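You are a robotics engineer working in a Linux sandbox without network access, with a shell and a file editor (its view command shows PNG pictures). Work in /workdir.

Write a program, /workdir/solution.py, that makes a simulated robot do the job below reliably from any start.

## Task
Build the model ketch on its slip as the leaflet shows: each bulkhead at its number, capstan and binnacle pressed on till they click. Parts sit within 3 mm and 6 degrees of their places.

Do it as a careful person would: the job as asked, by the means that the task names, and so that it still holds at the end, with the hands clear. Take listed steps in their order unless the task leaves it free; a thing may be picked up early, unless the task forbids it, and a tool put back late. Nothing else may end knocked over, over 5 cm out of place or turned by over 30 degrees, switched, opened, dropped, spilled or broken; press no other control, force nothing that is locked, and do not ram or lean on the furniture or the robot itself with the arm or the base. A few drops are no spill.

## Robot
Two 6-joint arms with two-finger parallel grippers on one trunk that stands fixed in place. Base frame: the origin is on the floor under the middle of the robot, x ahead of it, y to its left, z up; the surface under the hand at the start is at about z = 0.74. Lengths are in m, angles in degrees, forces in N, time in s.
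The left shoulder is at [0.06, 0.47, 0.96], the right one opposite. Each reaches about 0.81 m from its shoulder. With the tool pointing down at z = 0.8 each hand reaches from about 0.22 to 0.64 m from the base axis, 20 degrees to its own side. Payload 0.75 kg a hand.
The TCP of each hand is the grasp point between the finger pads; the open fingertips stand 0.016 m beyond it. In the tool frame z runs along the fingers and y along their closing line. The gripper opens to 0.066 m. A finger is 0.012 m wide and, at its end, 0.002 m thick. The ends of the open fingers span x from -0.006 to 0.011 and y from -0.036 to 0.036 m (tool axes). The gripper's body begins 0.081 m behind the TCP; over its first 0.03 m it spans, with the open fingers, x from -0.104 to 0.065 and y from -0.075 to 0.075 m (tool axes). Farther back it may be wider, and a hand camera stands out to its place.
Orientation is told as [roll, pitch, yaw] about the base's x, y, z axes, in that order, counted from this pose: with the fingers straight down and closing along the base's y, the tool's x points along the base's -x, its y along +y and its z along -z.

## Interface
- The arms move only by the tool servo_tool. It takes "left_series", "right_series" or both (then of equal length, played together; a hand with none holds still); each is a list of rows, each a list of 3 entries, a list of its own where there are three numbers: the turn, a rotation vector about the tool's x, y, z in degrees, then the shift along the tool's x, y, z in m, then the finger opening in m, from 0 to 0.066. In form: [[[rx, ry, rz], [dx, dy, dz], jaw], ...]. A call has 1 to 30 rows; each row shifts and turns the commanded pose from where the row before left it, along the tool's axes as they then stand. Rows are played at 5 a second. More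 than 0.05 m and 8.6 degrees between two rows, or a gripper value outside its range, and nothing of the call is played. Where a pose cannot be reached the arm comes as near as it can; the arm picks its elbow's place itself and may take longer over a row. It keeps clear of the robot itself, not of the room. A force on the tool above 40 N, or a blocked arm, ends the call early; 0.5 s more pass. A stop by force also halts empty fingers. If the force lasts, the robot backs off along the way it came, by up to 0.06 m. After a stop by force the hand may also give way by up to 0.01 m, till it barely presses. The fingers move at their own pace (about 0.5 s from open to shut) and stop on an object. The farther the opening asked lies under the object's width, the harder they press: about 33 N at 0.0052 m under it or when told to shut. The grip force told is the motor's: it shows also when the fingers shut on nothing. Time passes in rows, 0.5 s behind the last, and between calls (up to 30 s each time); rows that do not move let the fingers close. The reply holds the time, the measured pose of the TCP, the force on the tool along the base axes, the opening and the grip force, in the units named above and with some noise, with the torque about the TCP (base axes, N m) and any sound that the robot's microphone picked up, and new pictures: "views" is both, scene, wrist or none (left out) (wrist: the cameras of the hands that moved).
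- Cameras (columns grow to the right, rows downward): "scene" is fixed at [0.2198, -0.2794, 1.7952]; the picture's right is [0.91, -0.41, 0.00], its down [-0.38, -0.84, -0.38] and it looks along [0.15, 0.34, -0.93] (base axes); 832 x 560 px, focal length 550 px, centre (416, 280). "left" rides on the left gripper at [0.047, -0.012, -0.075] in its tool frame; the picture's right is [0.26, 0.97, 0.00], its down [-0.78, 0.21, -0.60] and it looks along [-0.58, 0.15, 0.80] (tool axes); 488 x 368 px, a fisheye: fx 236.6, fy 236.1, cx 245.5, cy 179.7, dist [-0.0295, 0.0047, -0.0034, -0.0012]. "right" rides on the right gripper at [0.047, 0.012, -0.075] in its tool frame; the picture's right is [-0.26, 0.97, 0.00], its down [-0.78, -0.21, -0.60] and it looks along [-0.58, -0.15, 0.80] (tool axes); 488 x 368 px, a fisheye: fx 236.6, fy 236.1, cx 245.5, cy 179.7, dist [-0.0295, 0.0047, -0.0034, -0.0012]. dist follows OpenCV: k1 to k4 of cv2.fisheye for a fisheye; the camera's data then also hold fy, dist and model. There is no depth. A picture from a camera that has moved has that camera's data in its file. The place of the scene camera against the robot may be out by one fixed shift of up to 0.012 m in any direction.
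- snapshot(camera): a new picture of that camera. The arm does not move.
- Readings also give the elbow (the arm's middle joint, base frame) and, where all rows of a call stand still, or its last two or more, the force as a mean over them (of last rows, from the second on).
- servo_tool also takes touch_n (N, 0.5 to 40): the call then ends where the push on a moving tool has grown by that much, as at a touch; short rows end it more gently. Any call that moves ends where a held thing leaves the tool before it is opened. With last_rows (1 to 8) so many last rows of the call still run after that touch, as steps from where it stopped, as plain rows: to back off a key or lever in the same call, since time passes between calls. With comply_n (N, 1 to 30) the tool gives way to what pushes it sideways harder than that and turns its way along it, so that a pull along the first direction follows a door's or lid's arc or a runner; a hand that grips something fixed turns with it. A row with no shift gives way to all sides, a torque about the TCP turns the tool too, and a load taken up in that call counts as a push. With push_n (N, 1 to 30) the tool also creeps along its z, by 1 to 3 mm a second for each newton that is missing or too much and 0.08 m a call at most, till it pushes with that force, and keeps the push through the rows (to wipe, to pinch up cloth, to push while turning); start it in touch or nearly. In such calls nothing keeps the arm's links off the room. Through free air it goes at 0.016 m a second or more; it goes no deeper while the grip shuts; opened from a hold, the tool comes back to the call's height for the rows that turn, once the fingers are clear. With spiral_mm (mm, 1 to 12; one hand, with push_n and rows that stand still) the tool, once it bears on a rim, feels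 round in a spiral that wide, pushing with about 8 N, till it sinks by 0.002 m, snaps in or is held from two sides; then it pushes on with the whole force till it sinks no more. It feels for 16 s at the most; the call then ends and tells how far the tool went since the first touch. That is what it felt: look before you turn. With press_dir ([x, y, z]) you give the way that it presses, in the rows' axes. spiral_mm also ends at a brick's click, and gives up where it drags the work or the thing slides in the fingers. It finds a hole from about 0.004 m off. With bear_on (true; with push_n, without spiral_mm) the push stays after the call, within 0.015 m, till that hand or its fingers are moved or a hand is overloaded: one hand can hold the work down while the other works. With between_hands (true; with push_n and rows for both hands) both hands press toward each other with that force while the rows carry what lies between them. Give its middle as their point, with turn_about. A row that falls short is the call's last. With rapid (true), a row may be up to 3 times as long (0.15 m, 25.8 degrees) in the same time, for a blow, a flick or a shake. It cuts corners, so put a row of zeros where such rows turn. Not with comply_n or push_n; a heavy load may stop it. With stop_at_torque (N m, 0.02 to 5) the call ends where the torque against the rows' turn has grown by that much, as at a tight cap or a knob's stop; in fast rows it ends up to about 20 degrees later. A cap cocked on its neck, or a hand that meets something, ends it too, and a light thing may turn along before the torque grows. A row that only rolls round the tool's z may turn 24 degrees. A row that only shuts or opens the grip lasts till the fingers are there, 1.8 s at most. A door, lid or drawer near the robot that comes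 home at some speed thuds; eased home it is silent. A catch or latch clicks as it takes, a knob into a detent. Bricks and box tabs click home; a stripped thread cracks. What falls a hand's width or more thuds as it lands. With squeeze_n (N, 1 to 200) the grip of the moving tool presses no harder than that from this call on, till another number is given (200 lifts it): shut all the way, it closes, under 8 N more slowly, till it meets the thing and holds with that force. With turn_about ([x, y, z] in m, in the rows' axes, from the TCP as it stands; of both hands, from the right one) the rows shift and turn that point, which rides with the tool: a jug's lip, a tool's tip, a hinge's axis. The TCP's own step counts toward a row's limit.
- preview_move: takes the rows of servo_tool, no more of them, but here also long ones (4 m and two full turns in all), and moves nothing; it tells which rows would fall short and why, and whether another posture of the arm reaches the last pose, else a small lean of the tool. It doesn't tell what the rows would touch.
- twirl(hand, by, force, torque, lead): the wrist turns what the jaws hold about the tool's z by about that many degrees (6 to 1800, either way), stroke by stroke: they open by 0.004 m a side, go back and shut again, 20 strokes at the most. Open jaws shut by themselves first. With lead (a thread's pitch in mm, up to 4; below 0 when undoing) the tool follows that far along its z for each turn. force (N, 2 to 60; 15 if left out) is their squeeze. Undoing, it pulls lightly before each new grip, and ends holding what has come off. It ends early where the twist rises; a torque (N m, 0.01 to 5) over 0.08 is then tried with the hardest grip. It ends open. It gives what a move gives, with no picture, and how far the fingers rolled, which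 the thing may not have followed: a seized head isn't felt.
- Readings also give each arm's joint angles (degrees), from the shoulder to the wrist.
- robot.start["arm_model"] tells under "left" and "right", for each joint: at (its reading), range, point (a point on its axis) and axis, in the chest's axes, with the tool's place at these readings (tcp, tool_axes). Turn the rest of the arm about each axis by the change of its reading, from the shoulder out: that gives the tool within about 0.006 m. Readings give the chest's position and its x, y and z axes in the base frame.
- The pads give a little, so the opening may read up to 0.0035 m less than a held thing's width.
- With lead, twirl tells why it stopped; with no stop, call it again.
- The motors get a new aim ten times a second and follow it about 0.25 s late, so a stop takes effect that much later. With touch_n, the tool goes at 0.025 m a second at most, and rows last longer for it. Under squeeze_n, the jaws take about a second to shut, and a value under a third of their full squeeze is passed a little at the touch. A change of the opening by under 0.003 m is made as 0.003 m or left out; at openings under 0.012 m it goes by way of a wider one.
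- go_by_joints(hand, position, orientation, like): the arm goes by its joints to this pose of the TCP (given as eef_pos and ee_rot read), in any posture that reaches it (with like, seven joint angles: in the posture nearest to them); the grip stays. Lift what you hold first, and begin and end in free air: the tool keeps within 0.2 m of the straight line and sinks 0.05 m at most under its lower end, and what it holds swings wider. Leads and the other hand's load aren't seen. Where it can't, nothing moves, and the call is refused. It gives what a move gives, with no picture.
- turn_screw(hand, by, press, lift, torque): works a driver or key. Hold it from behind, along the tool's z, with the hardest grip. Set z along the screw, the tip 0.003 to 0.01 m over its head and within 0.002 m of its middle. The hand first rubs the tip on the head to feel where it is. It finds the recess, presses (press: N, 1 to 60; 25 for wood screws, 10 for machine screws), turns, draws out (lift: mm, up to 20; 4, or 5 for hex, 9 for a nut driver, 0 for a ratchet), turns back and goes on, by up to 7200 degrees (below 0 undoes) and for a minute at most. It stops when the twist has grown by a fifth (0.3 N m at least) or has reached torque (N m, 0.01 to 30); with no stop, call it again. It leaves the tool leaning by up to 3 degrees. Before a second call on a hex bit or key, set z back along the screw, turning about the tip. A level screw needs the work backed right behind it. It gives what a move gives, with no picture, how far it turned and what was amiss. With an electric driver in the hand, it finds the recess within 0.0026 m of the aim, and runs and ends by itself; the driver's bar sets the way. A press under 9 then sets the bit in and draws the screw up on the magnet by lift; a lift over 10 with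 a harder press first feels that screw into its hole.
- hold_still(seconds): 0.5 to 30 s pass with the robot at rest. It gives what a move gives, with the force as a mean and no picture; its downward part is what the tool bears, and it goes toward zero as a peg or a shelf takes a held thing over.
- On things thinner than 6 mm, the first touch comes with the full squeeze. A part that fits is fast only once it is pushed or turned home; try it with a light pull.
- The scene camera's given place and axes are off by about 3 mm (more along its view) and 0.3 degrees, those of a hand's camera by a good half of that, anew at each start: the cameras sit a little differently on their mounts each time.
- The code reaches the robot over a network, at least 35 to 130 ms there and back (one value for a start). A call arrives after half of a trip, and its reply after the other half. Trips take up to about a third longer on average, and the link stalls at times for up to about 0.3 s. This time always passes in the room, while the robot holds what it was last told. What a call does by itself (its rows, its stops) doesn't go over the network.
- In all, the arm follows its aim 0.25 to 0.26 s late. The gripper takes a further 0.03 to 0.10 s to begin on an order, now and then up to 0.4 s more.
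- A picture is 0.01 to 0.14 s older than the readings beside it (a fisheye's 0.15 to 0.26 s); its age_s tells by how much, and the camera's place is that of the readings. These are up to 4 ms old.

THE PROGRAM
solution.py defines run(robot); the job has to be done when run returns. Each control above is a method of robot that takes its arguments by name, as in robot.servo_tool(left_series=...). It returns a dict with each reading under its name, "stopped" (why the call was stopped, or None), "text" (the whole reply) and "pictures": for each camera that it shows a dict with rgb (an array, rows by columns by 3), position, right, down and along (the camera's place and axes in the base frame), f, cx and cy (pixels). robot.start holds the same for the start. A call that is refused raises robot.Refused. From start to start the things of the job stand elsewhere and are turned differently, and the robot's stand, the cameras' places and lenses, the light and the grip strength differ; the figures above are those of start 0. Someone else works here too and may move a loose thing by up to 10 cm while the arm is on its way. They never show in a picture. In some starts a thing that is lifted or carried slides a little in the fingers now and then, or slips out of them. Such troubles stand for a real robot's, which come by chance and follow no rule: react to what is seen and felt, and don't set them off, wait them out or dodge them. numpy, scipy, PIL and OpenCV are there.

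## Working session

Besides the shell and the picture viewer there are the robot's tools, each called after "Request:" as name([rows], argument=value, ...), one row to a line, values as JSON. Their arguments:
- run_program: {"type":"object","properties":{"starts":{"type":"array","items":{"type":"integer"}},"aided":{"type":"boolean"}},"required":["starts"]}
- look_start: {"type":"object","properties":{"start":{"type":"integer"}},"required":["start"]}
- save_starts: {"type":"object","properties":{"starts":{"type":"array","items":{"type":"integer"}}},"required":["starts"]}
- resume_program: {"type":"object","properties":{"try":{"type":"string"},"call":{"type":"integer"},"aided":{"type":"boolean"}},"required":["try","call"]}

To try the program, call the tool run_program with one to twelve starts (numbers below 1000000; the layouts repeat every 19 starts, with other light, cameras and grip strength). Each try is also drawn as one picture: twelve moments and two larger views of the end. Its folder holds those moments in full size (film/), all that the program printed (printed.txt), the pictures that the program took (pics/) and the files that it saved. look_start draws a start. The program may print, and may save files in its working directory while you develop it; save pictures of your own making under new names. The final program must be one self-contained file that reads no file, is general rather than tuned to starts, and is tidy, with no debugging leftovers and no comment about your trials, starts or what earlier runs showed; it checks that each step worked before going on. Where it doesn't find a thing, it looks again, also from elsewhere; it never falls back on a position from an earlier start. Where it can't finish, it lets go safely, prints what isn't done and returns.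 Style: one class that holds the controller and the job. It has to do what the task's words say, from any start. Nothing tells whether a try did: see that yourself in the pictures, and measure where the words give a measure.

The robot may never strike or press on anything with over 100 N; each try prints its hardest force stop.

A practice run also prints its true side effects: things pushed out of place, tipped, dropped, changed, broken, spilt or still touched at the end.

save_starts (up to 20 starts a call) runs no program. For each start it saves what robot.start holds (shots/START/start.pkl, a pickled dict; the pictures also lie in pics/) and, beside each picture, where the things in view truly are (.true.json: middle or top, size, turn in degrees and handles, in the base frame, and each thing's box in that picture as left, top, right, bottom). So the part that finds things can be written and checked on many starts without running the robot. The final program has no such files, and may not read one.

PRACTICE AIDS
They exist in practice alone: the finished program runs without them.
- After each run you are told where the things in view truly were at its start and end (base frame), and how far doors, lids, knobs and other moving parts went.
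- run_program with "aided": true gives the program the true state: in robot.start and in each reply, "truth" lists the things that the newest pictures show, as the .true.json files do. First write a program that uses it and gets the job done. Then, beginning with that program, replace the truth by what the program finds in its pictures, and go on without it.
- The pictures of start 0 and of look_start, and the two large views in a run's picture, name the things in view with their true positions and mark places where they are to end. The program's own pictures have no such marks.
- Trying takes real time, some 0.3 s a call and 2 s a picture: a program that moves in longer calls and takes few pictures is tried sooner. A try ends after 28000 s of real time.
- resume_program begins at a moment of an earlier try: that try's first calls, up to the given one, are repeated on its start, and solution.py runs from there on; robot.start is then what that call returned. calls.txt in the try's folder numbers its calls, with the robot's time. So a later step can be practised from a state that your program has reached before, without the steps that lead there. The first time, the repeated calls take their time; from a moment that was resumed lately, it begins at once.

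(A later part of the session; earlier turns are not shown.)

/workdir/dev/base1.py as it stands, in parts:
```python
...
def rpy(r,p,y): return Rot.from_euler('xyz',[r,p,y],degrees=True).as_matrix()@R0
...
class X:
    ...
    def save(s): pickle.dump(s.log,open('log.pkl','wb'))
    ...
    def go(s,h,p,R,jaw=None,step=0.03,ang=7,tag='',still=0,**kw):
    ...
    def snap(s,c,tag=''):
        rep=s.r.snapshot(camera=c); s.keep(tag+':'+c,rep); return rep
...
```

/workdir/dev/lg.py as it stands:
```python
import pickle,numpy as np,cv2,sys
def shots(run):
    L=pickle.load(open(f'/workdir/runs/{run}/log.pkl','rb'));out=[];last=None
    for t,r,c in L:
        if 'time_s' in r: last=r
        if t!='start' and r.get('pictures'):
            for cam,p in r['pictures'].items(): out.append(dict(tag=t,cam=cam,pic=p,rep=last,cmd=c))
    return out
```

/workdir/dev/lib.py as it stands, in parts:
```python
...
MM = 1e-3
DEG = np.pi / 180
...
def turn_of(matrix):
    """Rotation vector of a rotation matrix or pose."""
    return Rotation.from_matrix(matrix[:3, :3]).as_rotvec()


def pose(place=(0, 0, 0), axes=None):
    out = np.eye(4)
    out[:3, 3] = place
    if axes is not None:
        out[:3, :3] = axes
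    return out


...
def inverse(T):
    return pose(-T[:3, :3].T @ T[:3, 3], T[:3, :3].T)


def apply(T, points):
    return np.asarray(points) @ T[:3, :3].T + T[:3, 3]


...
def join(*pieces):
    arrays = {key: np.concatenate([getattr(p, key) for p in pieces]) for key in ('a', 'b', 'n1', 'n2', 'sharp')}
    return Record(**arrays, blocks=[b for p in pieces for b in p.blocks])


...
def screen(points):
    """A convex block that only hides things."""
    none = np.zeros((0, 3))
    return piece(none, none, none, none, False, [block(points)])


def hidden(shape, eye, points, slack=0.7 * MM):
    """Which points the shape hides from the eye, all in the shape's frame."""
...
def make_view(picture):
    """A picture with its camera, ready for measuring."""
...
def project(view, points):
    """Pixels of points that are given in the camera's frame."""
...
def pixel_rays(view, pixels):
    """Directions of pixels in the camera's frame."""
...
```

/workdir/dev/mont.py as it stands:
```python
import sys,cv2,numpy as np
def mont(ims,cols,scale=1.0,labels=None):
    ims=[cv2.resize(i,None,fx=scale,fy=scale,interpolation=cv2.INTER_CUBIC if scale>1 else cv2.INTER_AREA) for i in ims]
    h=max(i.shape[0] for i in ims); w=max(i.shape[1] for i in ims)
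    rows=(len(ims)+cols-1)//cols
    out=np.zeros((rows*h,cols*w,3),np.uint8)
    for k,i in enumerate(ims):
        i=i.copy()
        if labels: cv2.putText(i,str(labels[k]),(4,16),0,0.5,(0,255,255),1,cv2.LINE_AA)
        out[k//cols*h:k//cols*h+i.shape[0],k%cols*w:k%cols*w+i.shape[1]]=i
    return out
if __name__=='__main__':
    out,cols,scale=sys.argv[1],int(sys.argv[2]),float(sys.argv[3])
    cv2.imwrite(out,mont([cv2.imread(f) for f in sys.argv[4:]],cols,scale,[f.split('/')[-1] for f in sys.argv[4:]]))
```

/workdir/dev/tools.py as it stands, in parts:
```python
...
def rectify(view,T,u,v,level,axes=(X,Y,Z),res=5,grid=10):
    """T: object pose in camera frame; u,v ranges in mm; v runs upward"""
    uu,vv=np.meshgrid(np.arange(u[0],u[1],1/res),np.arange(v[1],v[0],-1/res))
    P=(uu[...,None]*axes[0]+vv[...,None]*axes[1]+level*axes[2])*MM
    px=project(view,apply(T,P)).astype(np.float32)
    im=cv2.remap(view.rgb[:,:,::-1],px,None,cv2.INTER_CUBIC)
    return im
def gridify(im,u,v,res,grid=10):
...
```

View /workdir/v/a.png

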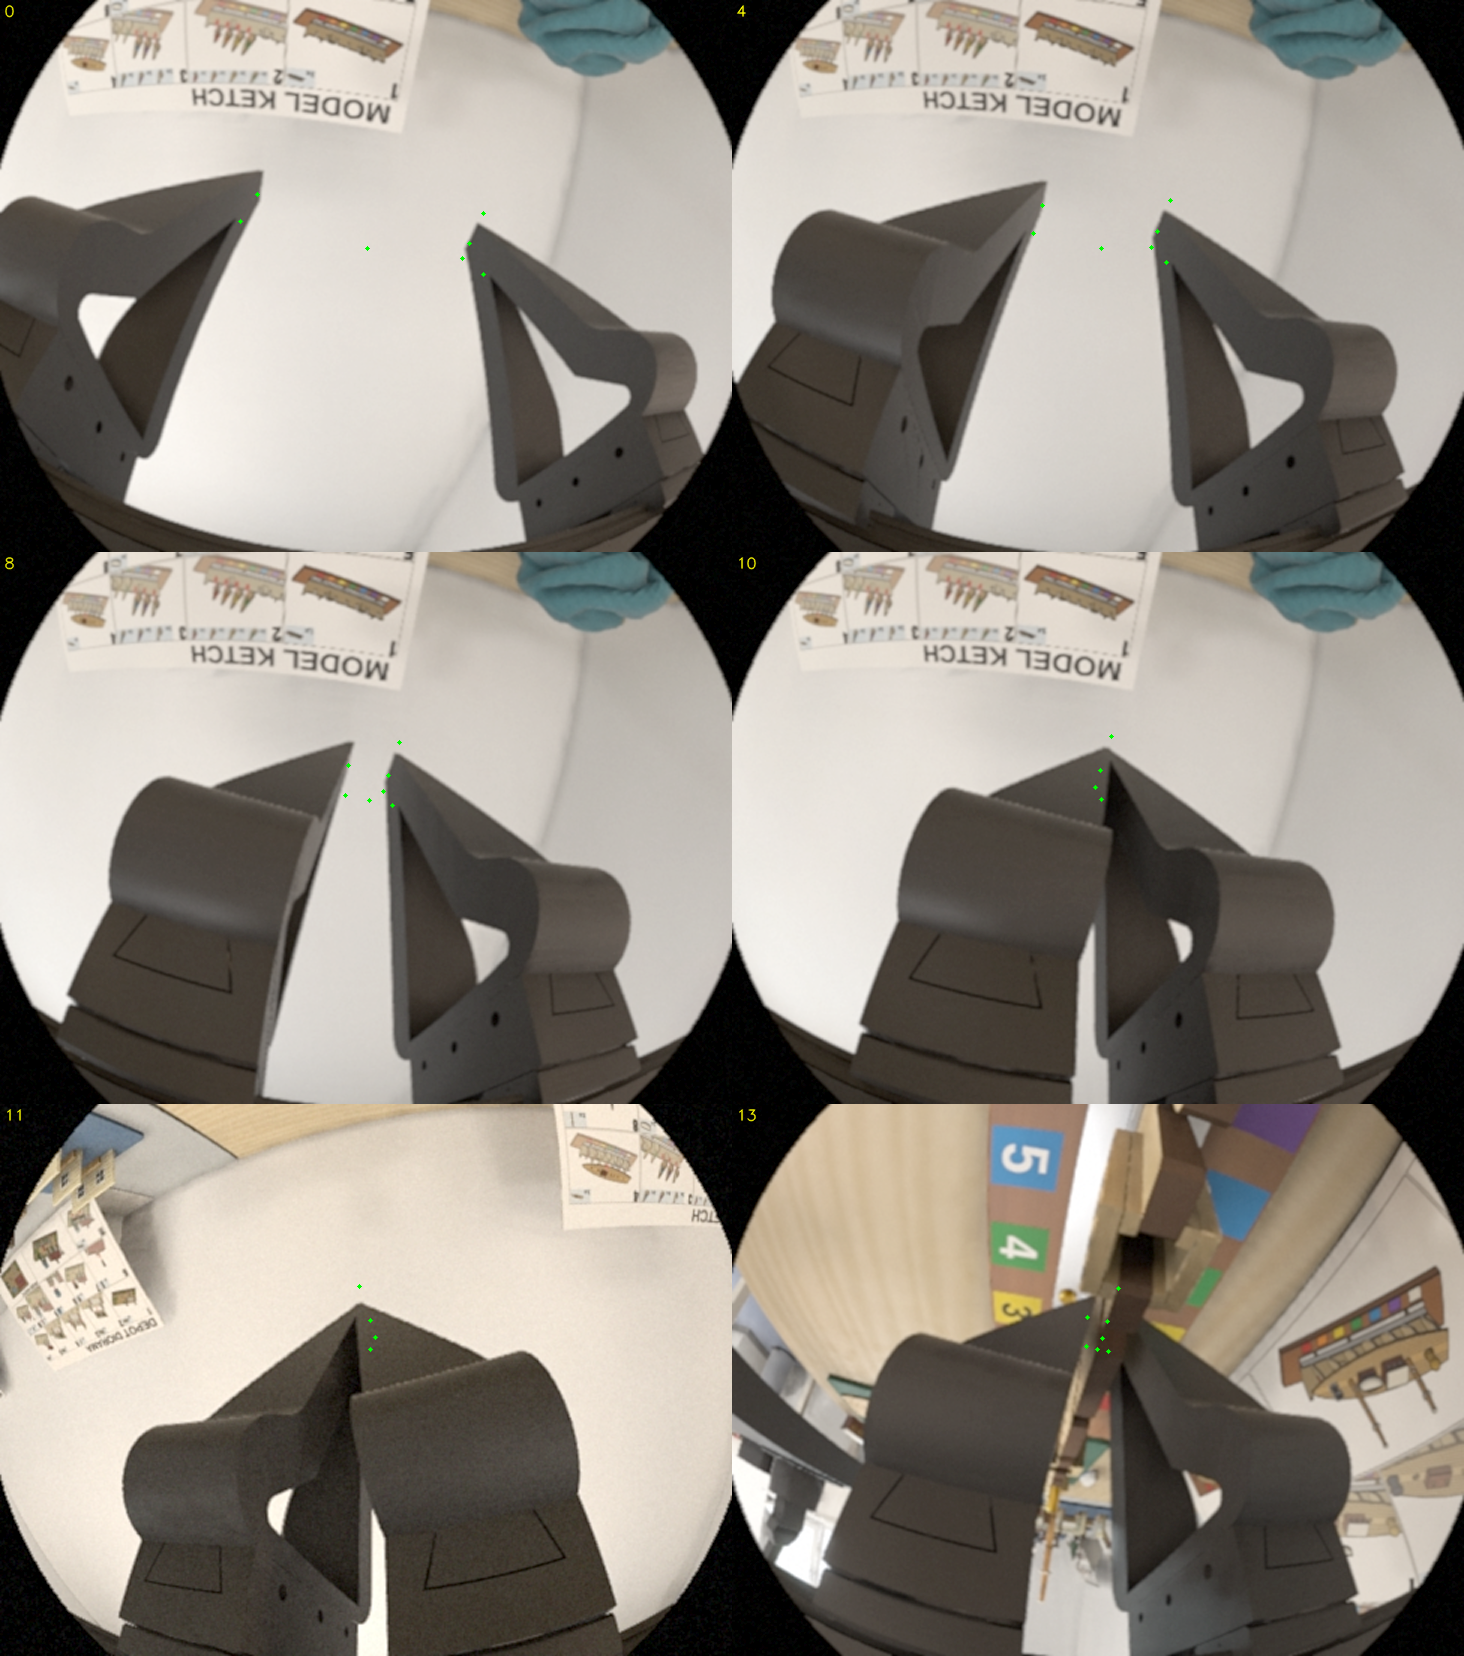

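```bash
cd /workdir; cat > dev/e5.py <<'EOF'
def run(robot):
    x=X(robot)
    x.go('left',[0.45,0.3,1.05],rpy(0,0,0))
    x.go('right',[0.35,-0.25,1.08],rpy(0,0,90))
    x.go('right',[0.38,-0.12,1.04],rpy(0,-54,90))
    for yaw in(0,-45,-90,-135,-180):
        x.go('left',[0.38,0.12,0.93],rpy(0,0,yaw),still=2,jaw=0.03); x.snap('right','look')
    x.go('left',[0.38,0.12,0.93],rpy(0,0,-90))
    x.go('right',[0.38,-0.02,1.06],rpy(0,-54,90))
    for yaw in(-90,0):
        x.go('left',[0.38,0.10,1.0],rpy(0,0,yaw),still=2,jaw=0.03); x.snap('right','look')
    x.save(); print('\n'*3000)
EOF
cat dev/base1.py dev/e5.py > solution.py
cat > dev/c2.py <<'EOF'
from tools import *
from kin import rpy
from scipy.optimize import least_squares
S=shots('006_start0')
def cam(i):
    v=make_view(S[i]['pic']);h=S[i]['cam'];r=S[i]['rep']
    return v,inverse(v.pose)@pose(r[h+'_eef_pos'],rpy(*r[h+'_ee_rot'])),r[h+'_width']/2
def tri(name,pts):
    def f(P):
        out=[]
        for i,s,u in pts:
            v,C,w=cam(i);out+=list(project(v,apply(C,[P[0],s*(w+P[1]),P[2]]))-((np.array(u)+.5)/1.5-.5))
        return out
    r=least_squares(f,[0,0,0]);print(name,r.x/MM,np.abs(r.fun).max())
tri('A+',[(0,1,(477,224)),(4,1,(431,211)),(8,1,(396,201))])
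tri('A-',[(0,-1,(262,171)),(4,-1,(314,181)),(8,-1,(353,190))])
tri('A',[(0,1,(477,224)),(4,1,(431,211)),(8,1,(396,201)),(0,-1,(262,171)),(4,-1,(314,181)),(8,-1,(353,190))])
tri('B+',[(0,1,(466,249)),(4,1,(421,237)),(8,1,(385,228))])
tri('knee in',[(0,1,(597,326)),(4,1,(537,311)),(8,1,(480,302))])
tri('knee out',[(0,1,(675,326)),(4,1,(640,325)),(8,1,(600,318)),(10,1,(574,312))])
tri('knee out-',[(4,-1,(98,211)),(8,-1,(167,225)),(10,-1,(220,236))])
tri('base',[(0,1,(502,497)),(4,1,(445,502)),(8,1,(397,504))])
tri('base out',[(4,1,(671,475)),(8,1,(636,487)),(10,1,(606,494))])
EOF
python3 dev/c2.py
```

```text
A+ [ 6.32   0.081 18.176] 0.9517511523756639
A- [ 6.058  0.514 19.926] 0.5201864075438607
A [ 6.068  0.459 19.348] 1.1311112690690948
B+ [-1.699 -0.933 15.392] 0.4521477776776237
knee in [ 18.588   5.847 -36.888] 1.3279848098578952
knee out [ 24.646  24.272 -42.63 ] 4.336341754812764
knee out- [ 25.599  23.895 -44.209] 2.0940060694212974
base [-24.852   6.229 -54.337] 1.1258921870555127
base out [ 17.988  24.036 -68.95 ] 1.4835645125949668
```

Request:
run_program(starts=[0], aided=true)

```text
start 0: the program ran to its end; ended at 29 s after 19 calls; force stops 0; side effects: none; picture: runs/007_start0/film.png
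truly, at the start (base frame, m): keel building slip middle [0.552, 0.097, 0.791], turned -87.0 degrees; bulkhead middle [0.426, 0.439, 0.773], turned -2.0 degrees; bulkhead middle [0.558, 0.435, 0.773], turned -2.0 degrees; bulkhead middle [0.338, 0.442, 0.773], turned -2.0 degrees; bulkhead middle [0.602, 0.433, 0.773], turned -2.0 degrees; bulkhead middle [0.47, 0.438, 0.773], turned -2.0 degrees; bulkhead middle [0.382, 0.44, 0.773], turned -2.0 degrees; bulkhead middle [0.514, 0.436, 0.773], turned -2.0 degrees; ship deck middle [0.453, -0.192, 0.76], turned 0.0 degrees; ship cabin middle [0.274, -0.288, 0.758], turned -47.0 degrees; dinghy middle [0.629, -0.266, 0.753], turned -90.0 degrees; short mast middle [0.54, -0.308, 0.816], turned -90.0 degrees; tall mast middle [0.59, -0.308, 0.841], turned -90.0 degrees; capstan middle [0.437, -0.324, 0.761], turned -90.0 degrees; binnacle middle [0.485, -0.292, 0.764], turned -90.0 degrees; bulkhead board middle [0.47, 0.438, 0.75], turned -92.0 degrees
truly, at the end (base frame, m): keel building slip middle [0.552, 0.097, 0.791], turned -87.0 degrees; bulkhead middle [0.426, 0.439, 0.773], turned -2.0 degrees; bulkhead middle [0.558, 0.435, 0.773], turned -2.0 degrees; bulkhead middle [0.338, 0.442, 0.773], turned -2.0 degrees; bulkhead middle [0.602, 0.433, 0.773], turned -2.0 degrees; bulkhead middle [0.47, 0.438, 0.773], turned -2.0 degrees; bulkhead middle [0.382, 0.44, 0.773], turned -2.0 degrees; bulkhead middle [0.514, 0.436, 0.773], turned -2.0 degrees; ship deck middle [0.453, -0.192, 0.76], turned 0.0 degrees; ship cabin middle [0.274, -0.288, 0.758], turned -47.0 degrees; dinghy middle [0.629, -0.266, 0.753], turned -90.0 degrees; short mast middle [0.54, -0.308, 0.816], turned -90.0 degrees; tall mast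 middle [0.59, -0.308, 0.841], turned -90.0 degrees; capstan middle [0.437, -0.324, 0.761], turned -90.0 degrees; binnacle middle [0.485, -0.292, 0.764], turned -90.0 degrees; ketch leaflet middle [0.745, 0.111, 0.873], turned -84.0 degrees
```

```bash
cd /workdir; R=$(ls -d runs/*start0 | tail -1); echo $R; grep . $R/printed.txt | grep -v "None \[\]" | cut -c1-260; python3 -c "
import sys;sys.path.insert(0,'dev')
from tools import *
from kin import rpy
S=shots('$(basename $R)');ims=[]
for i,ax,u,w in((0,(X,-Z,Y),(-120,100),(-20,260)),(2,(Y,-Z,X),(-110,110),(-20,260)),(6,(X,-Z,Y),(-70,70),(-30,110)),(5,(Y,-Z,X),(-70,70),(-30,110))):
    s=S[i];v=make_view(s['pic']);r=s['rep'];v.rgb=(255*(v.rgb/255.)**0.6).astype(np.uint8)
    C=inverse(v.pose)@pose(r['left_eef_pos'],rpy(*r['left_ee_rot']))
    res=2.5 if i<5 else 5
    ims.append(gridify(rectify(v,C,u,w,0,ax,res=res),u,w,res,20 if i<5 else 10))
cv2.imwrite('v/a.png',mont(ims,2))
"
```

```text
runs/007_start0
```

View /workdir/v/a.png

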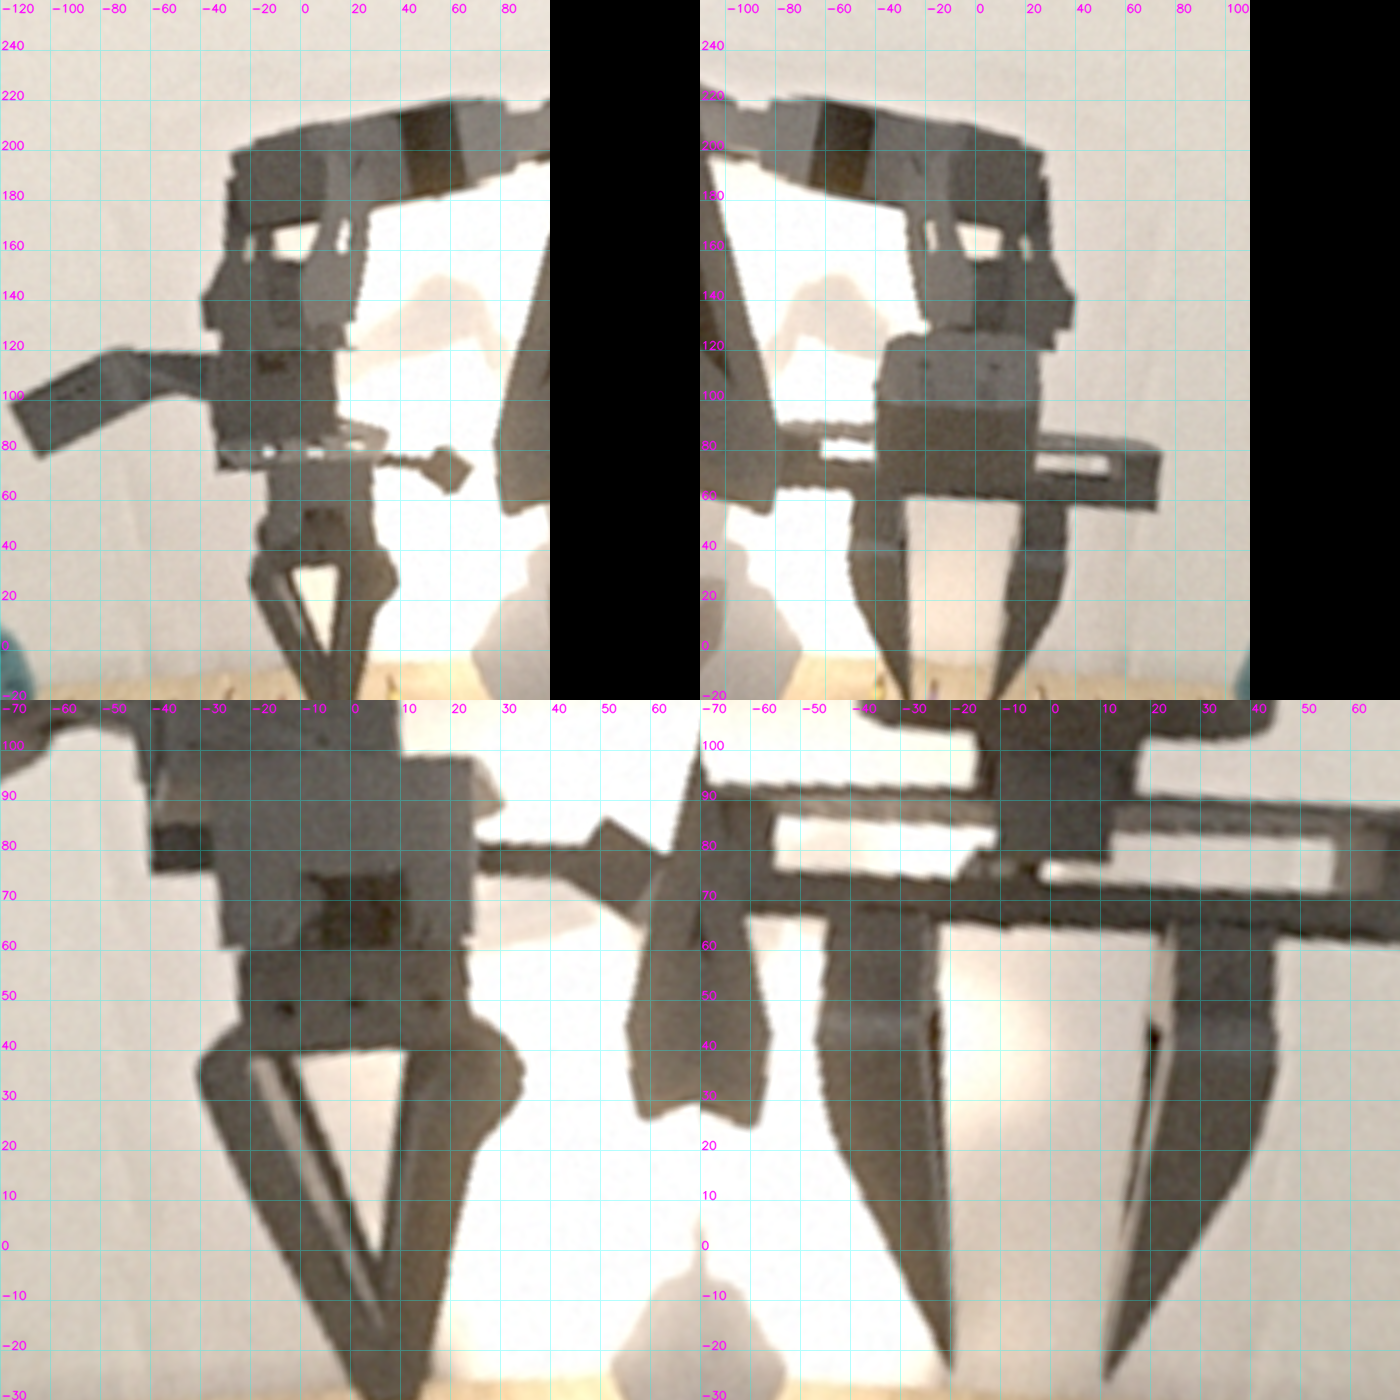

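```bash
cd /workdir
python3 -c "
import sys;sys.path.insert(0,'dev')
from tools import *
from kin import rpy
ims=[]
for s in range(8):
    d=pickle.load(open(f'shots/{s}/start.pkl','rb'))
    for h in('left','right'):
        v=make_view(d['pictures'][h]);M=inverse(pose(d[h+'_eef_pos'],rpy(*d[h+'_ee_rot'])))@v.pose
        g=v.rgb.max(2)
        print(s,h,(M[:3,3]/MM).round(1),(turn_of(M)/DEG).round(2),end=' | ')
    print()
S=shots('005_start7')
k=[38,41,45,47,48,50,53,55,57,59,28,31]
cv2.imwrite('v/a.png',mont([S[i]['pic']['rgb'][::-1,::-1,::-1][60:] for i in k],3,1.25,k))
"
```

```text
0 left [ 46.9 -13.1 -75.1] [-31.26 -23.92  72.49] | 0 right [ 46.9  12.1 -75.4] [-25.68 -33.24 100.85] | 
1 left [ 46.7 -13.4 -74.9] [-31.22 -23.94  72.34] | 1 right [ 47.   11.8 -75.5] [-25.72 -33.35 100.76] | 
2 left [ 46.7 -12.5 -75. ] [-31.21 -23.98  72.51] | 2 right [ 46.3  12.3 -75.1] [-25.69 -33.35 100.86] | 
3 left [ 47.5 -11.7 -75. ] [-31.14 -24.07  72.42] | 3 right [ 47.3  13.2 -75.4] [-25.74 -33.42 100.86] | 
4 left [ 47.6 -12.  -74.9] [-31.24 -23.92  72.47] | 4 right [ 47.7  12.8 -75.2] [-25.78 -33.3  100.82] | 
5 left [ 47.9 -12.3 -75. ] [-31.18 -23.99  72.48] | 5 right [ 47.8  12.7 -75.4] [-25.72 -33.35 100.89] | 
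6 left [ 47.7 -12.4 -75.1] [-31.24 -24.02  72.43] | 6 right [ 47.7  13.1 -75.6] [-25.78 -33.52 100.76] | 
7 left [ 48.  -11.9 -75. ] [-31.12 -24.04  72.49] | 7 right [ 47.7  12.9 -75.7] [-25.63 -33.49 100.84] | 
```

View /workdir/v/a.png

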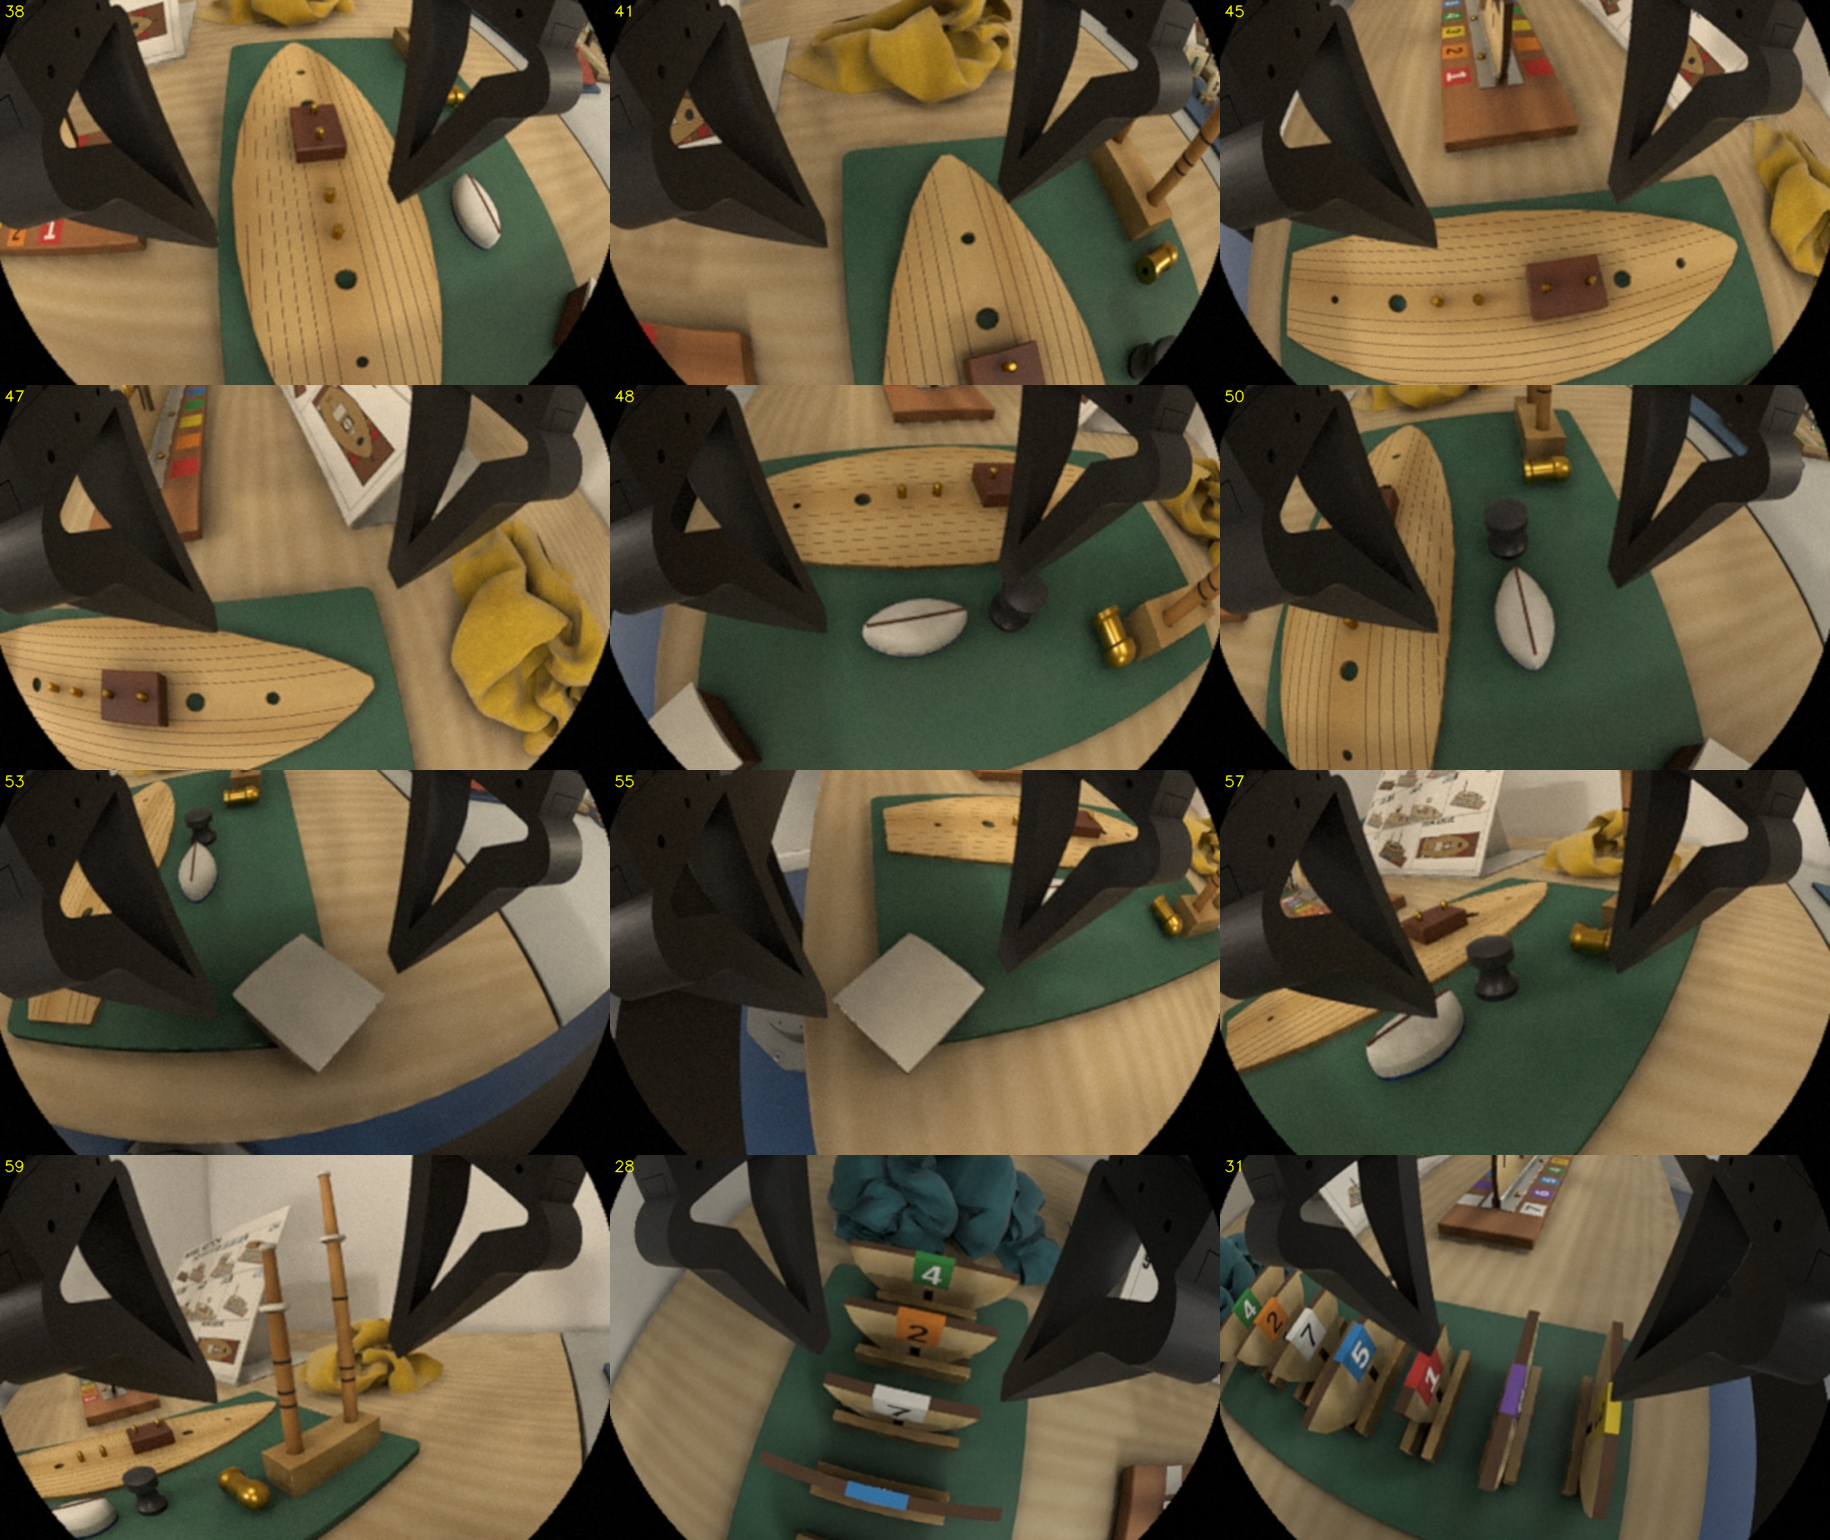

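```bash
cd /workdir; cat >> dev/tools.py <<'EOF'
from kin import rpy,fk,ik,qread
def finger_screen(w):
    ps=[]
    for s in(-1,1):
        for pts in ([(x,y,h) for h,xs,ys in((-21,(-4,8),(-1,3)),(0,(-12,11),(0,11)),(30,(-26,17),(2,27)),(48,(-31,19),(3,31))) for x in xs for y in ys],
                    [(x,y,h) for h,xs in((29,(10,18)),(38,(10,28)),(50,(10,28)),(58,(10,23))) for x in xs for y in(3,31)],
                    [(x,y,h) for x in(-28,23) for y in(4,32) for h in(46,80)]):
            ps.append(screen([(x,s*(y+w/2/MM),-h) for x,y,h in pts]))
    ps.append(screen([(x,y,-h) for x in(-38,25) for y in(-76,76) for h in(69,100)]))
    return join(*ps)
def hand_view(s):
    v=make_view(s['pic']);h=s['cam'];r=s['rep']
    v.tool=inverse(v.pose)@pose(r[h+'_eef_pos'],rpy(*r[h+'_ee_rot']));v.w=r[h+'_width']
    v.screens=[(finger_screen(v.w),v.tool)]
    return v
def show_mask(v):
    px=np.stack(np.meshgrid(np.arange(488),np.arange(368)),-1).reshape(-1,2)
    sh,T=v.screens[0];B=inverse(T)
    m=hidden(sh,B[:3,3],apply(B,pixel_rays(v,px)*.5)).reshape(368,488)
    im=v.rgb[:,:,::-1].copy();im[m&(cv2.erode(m.astype(np.uint8),np.ones((3,3)))==0)]=(0,255,0);return im
EOF
cat > dev/c3.py <<'EOF'
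from tools import *
S=shots('006_start0')
ims=[show_mask(hand_view(S[i])) for i in(0,4,8,11)]
for s in(1,2,3,4,5):
    d=pickle.load(open(f'/workdir/shots/{s}/start.pkl','rb'))
    ims.append(show_mask(hand_view(dict(pic=d['pictures']['left'],cam='left',rep=d))))
cv2.imwrite('/workdir/v/a.png',mont(ims,3))
EOF
python3 dev/c3.py
```

```text
(no output)
```

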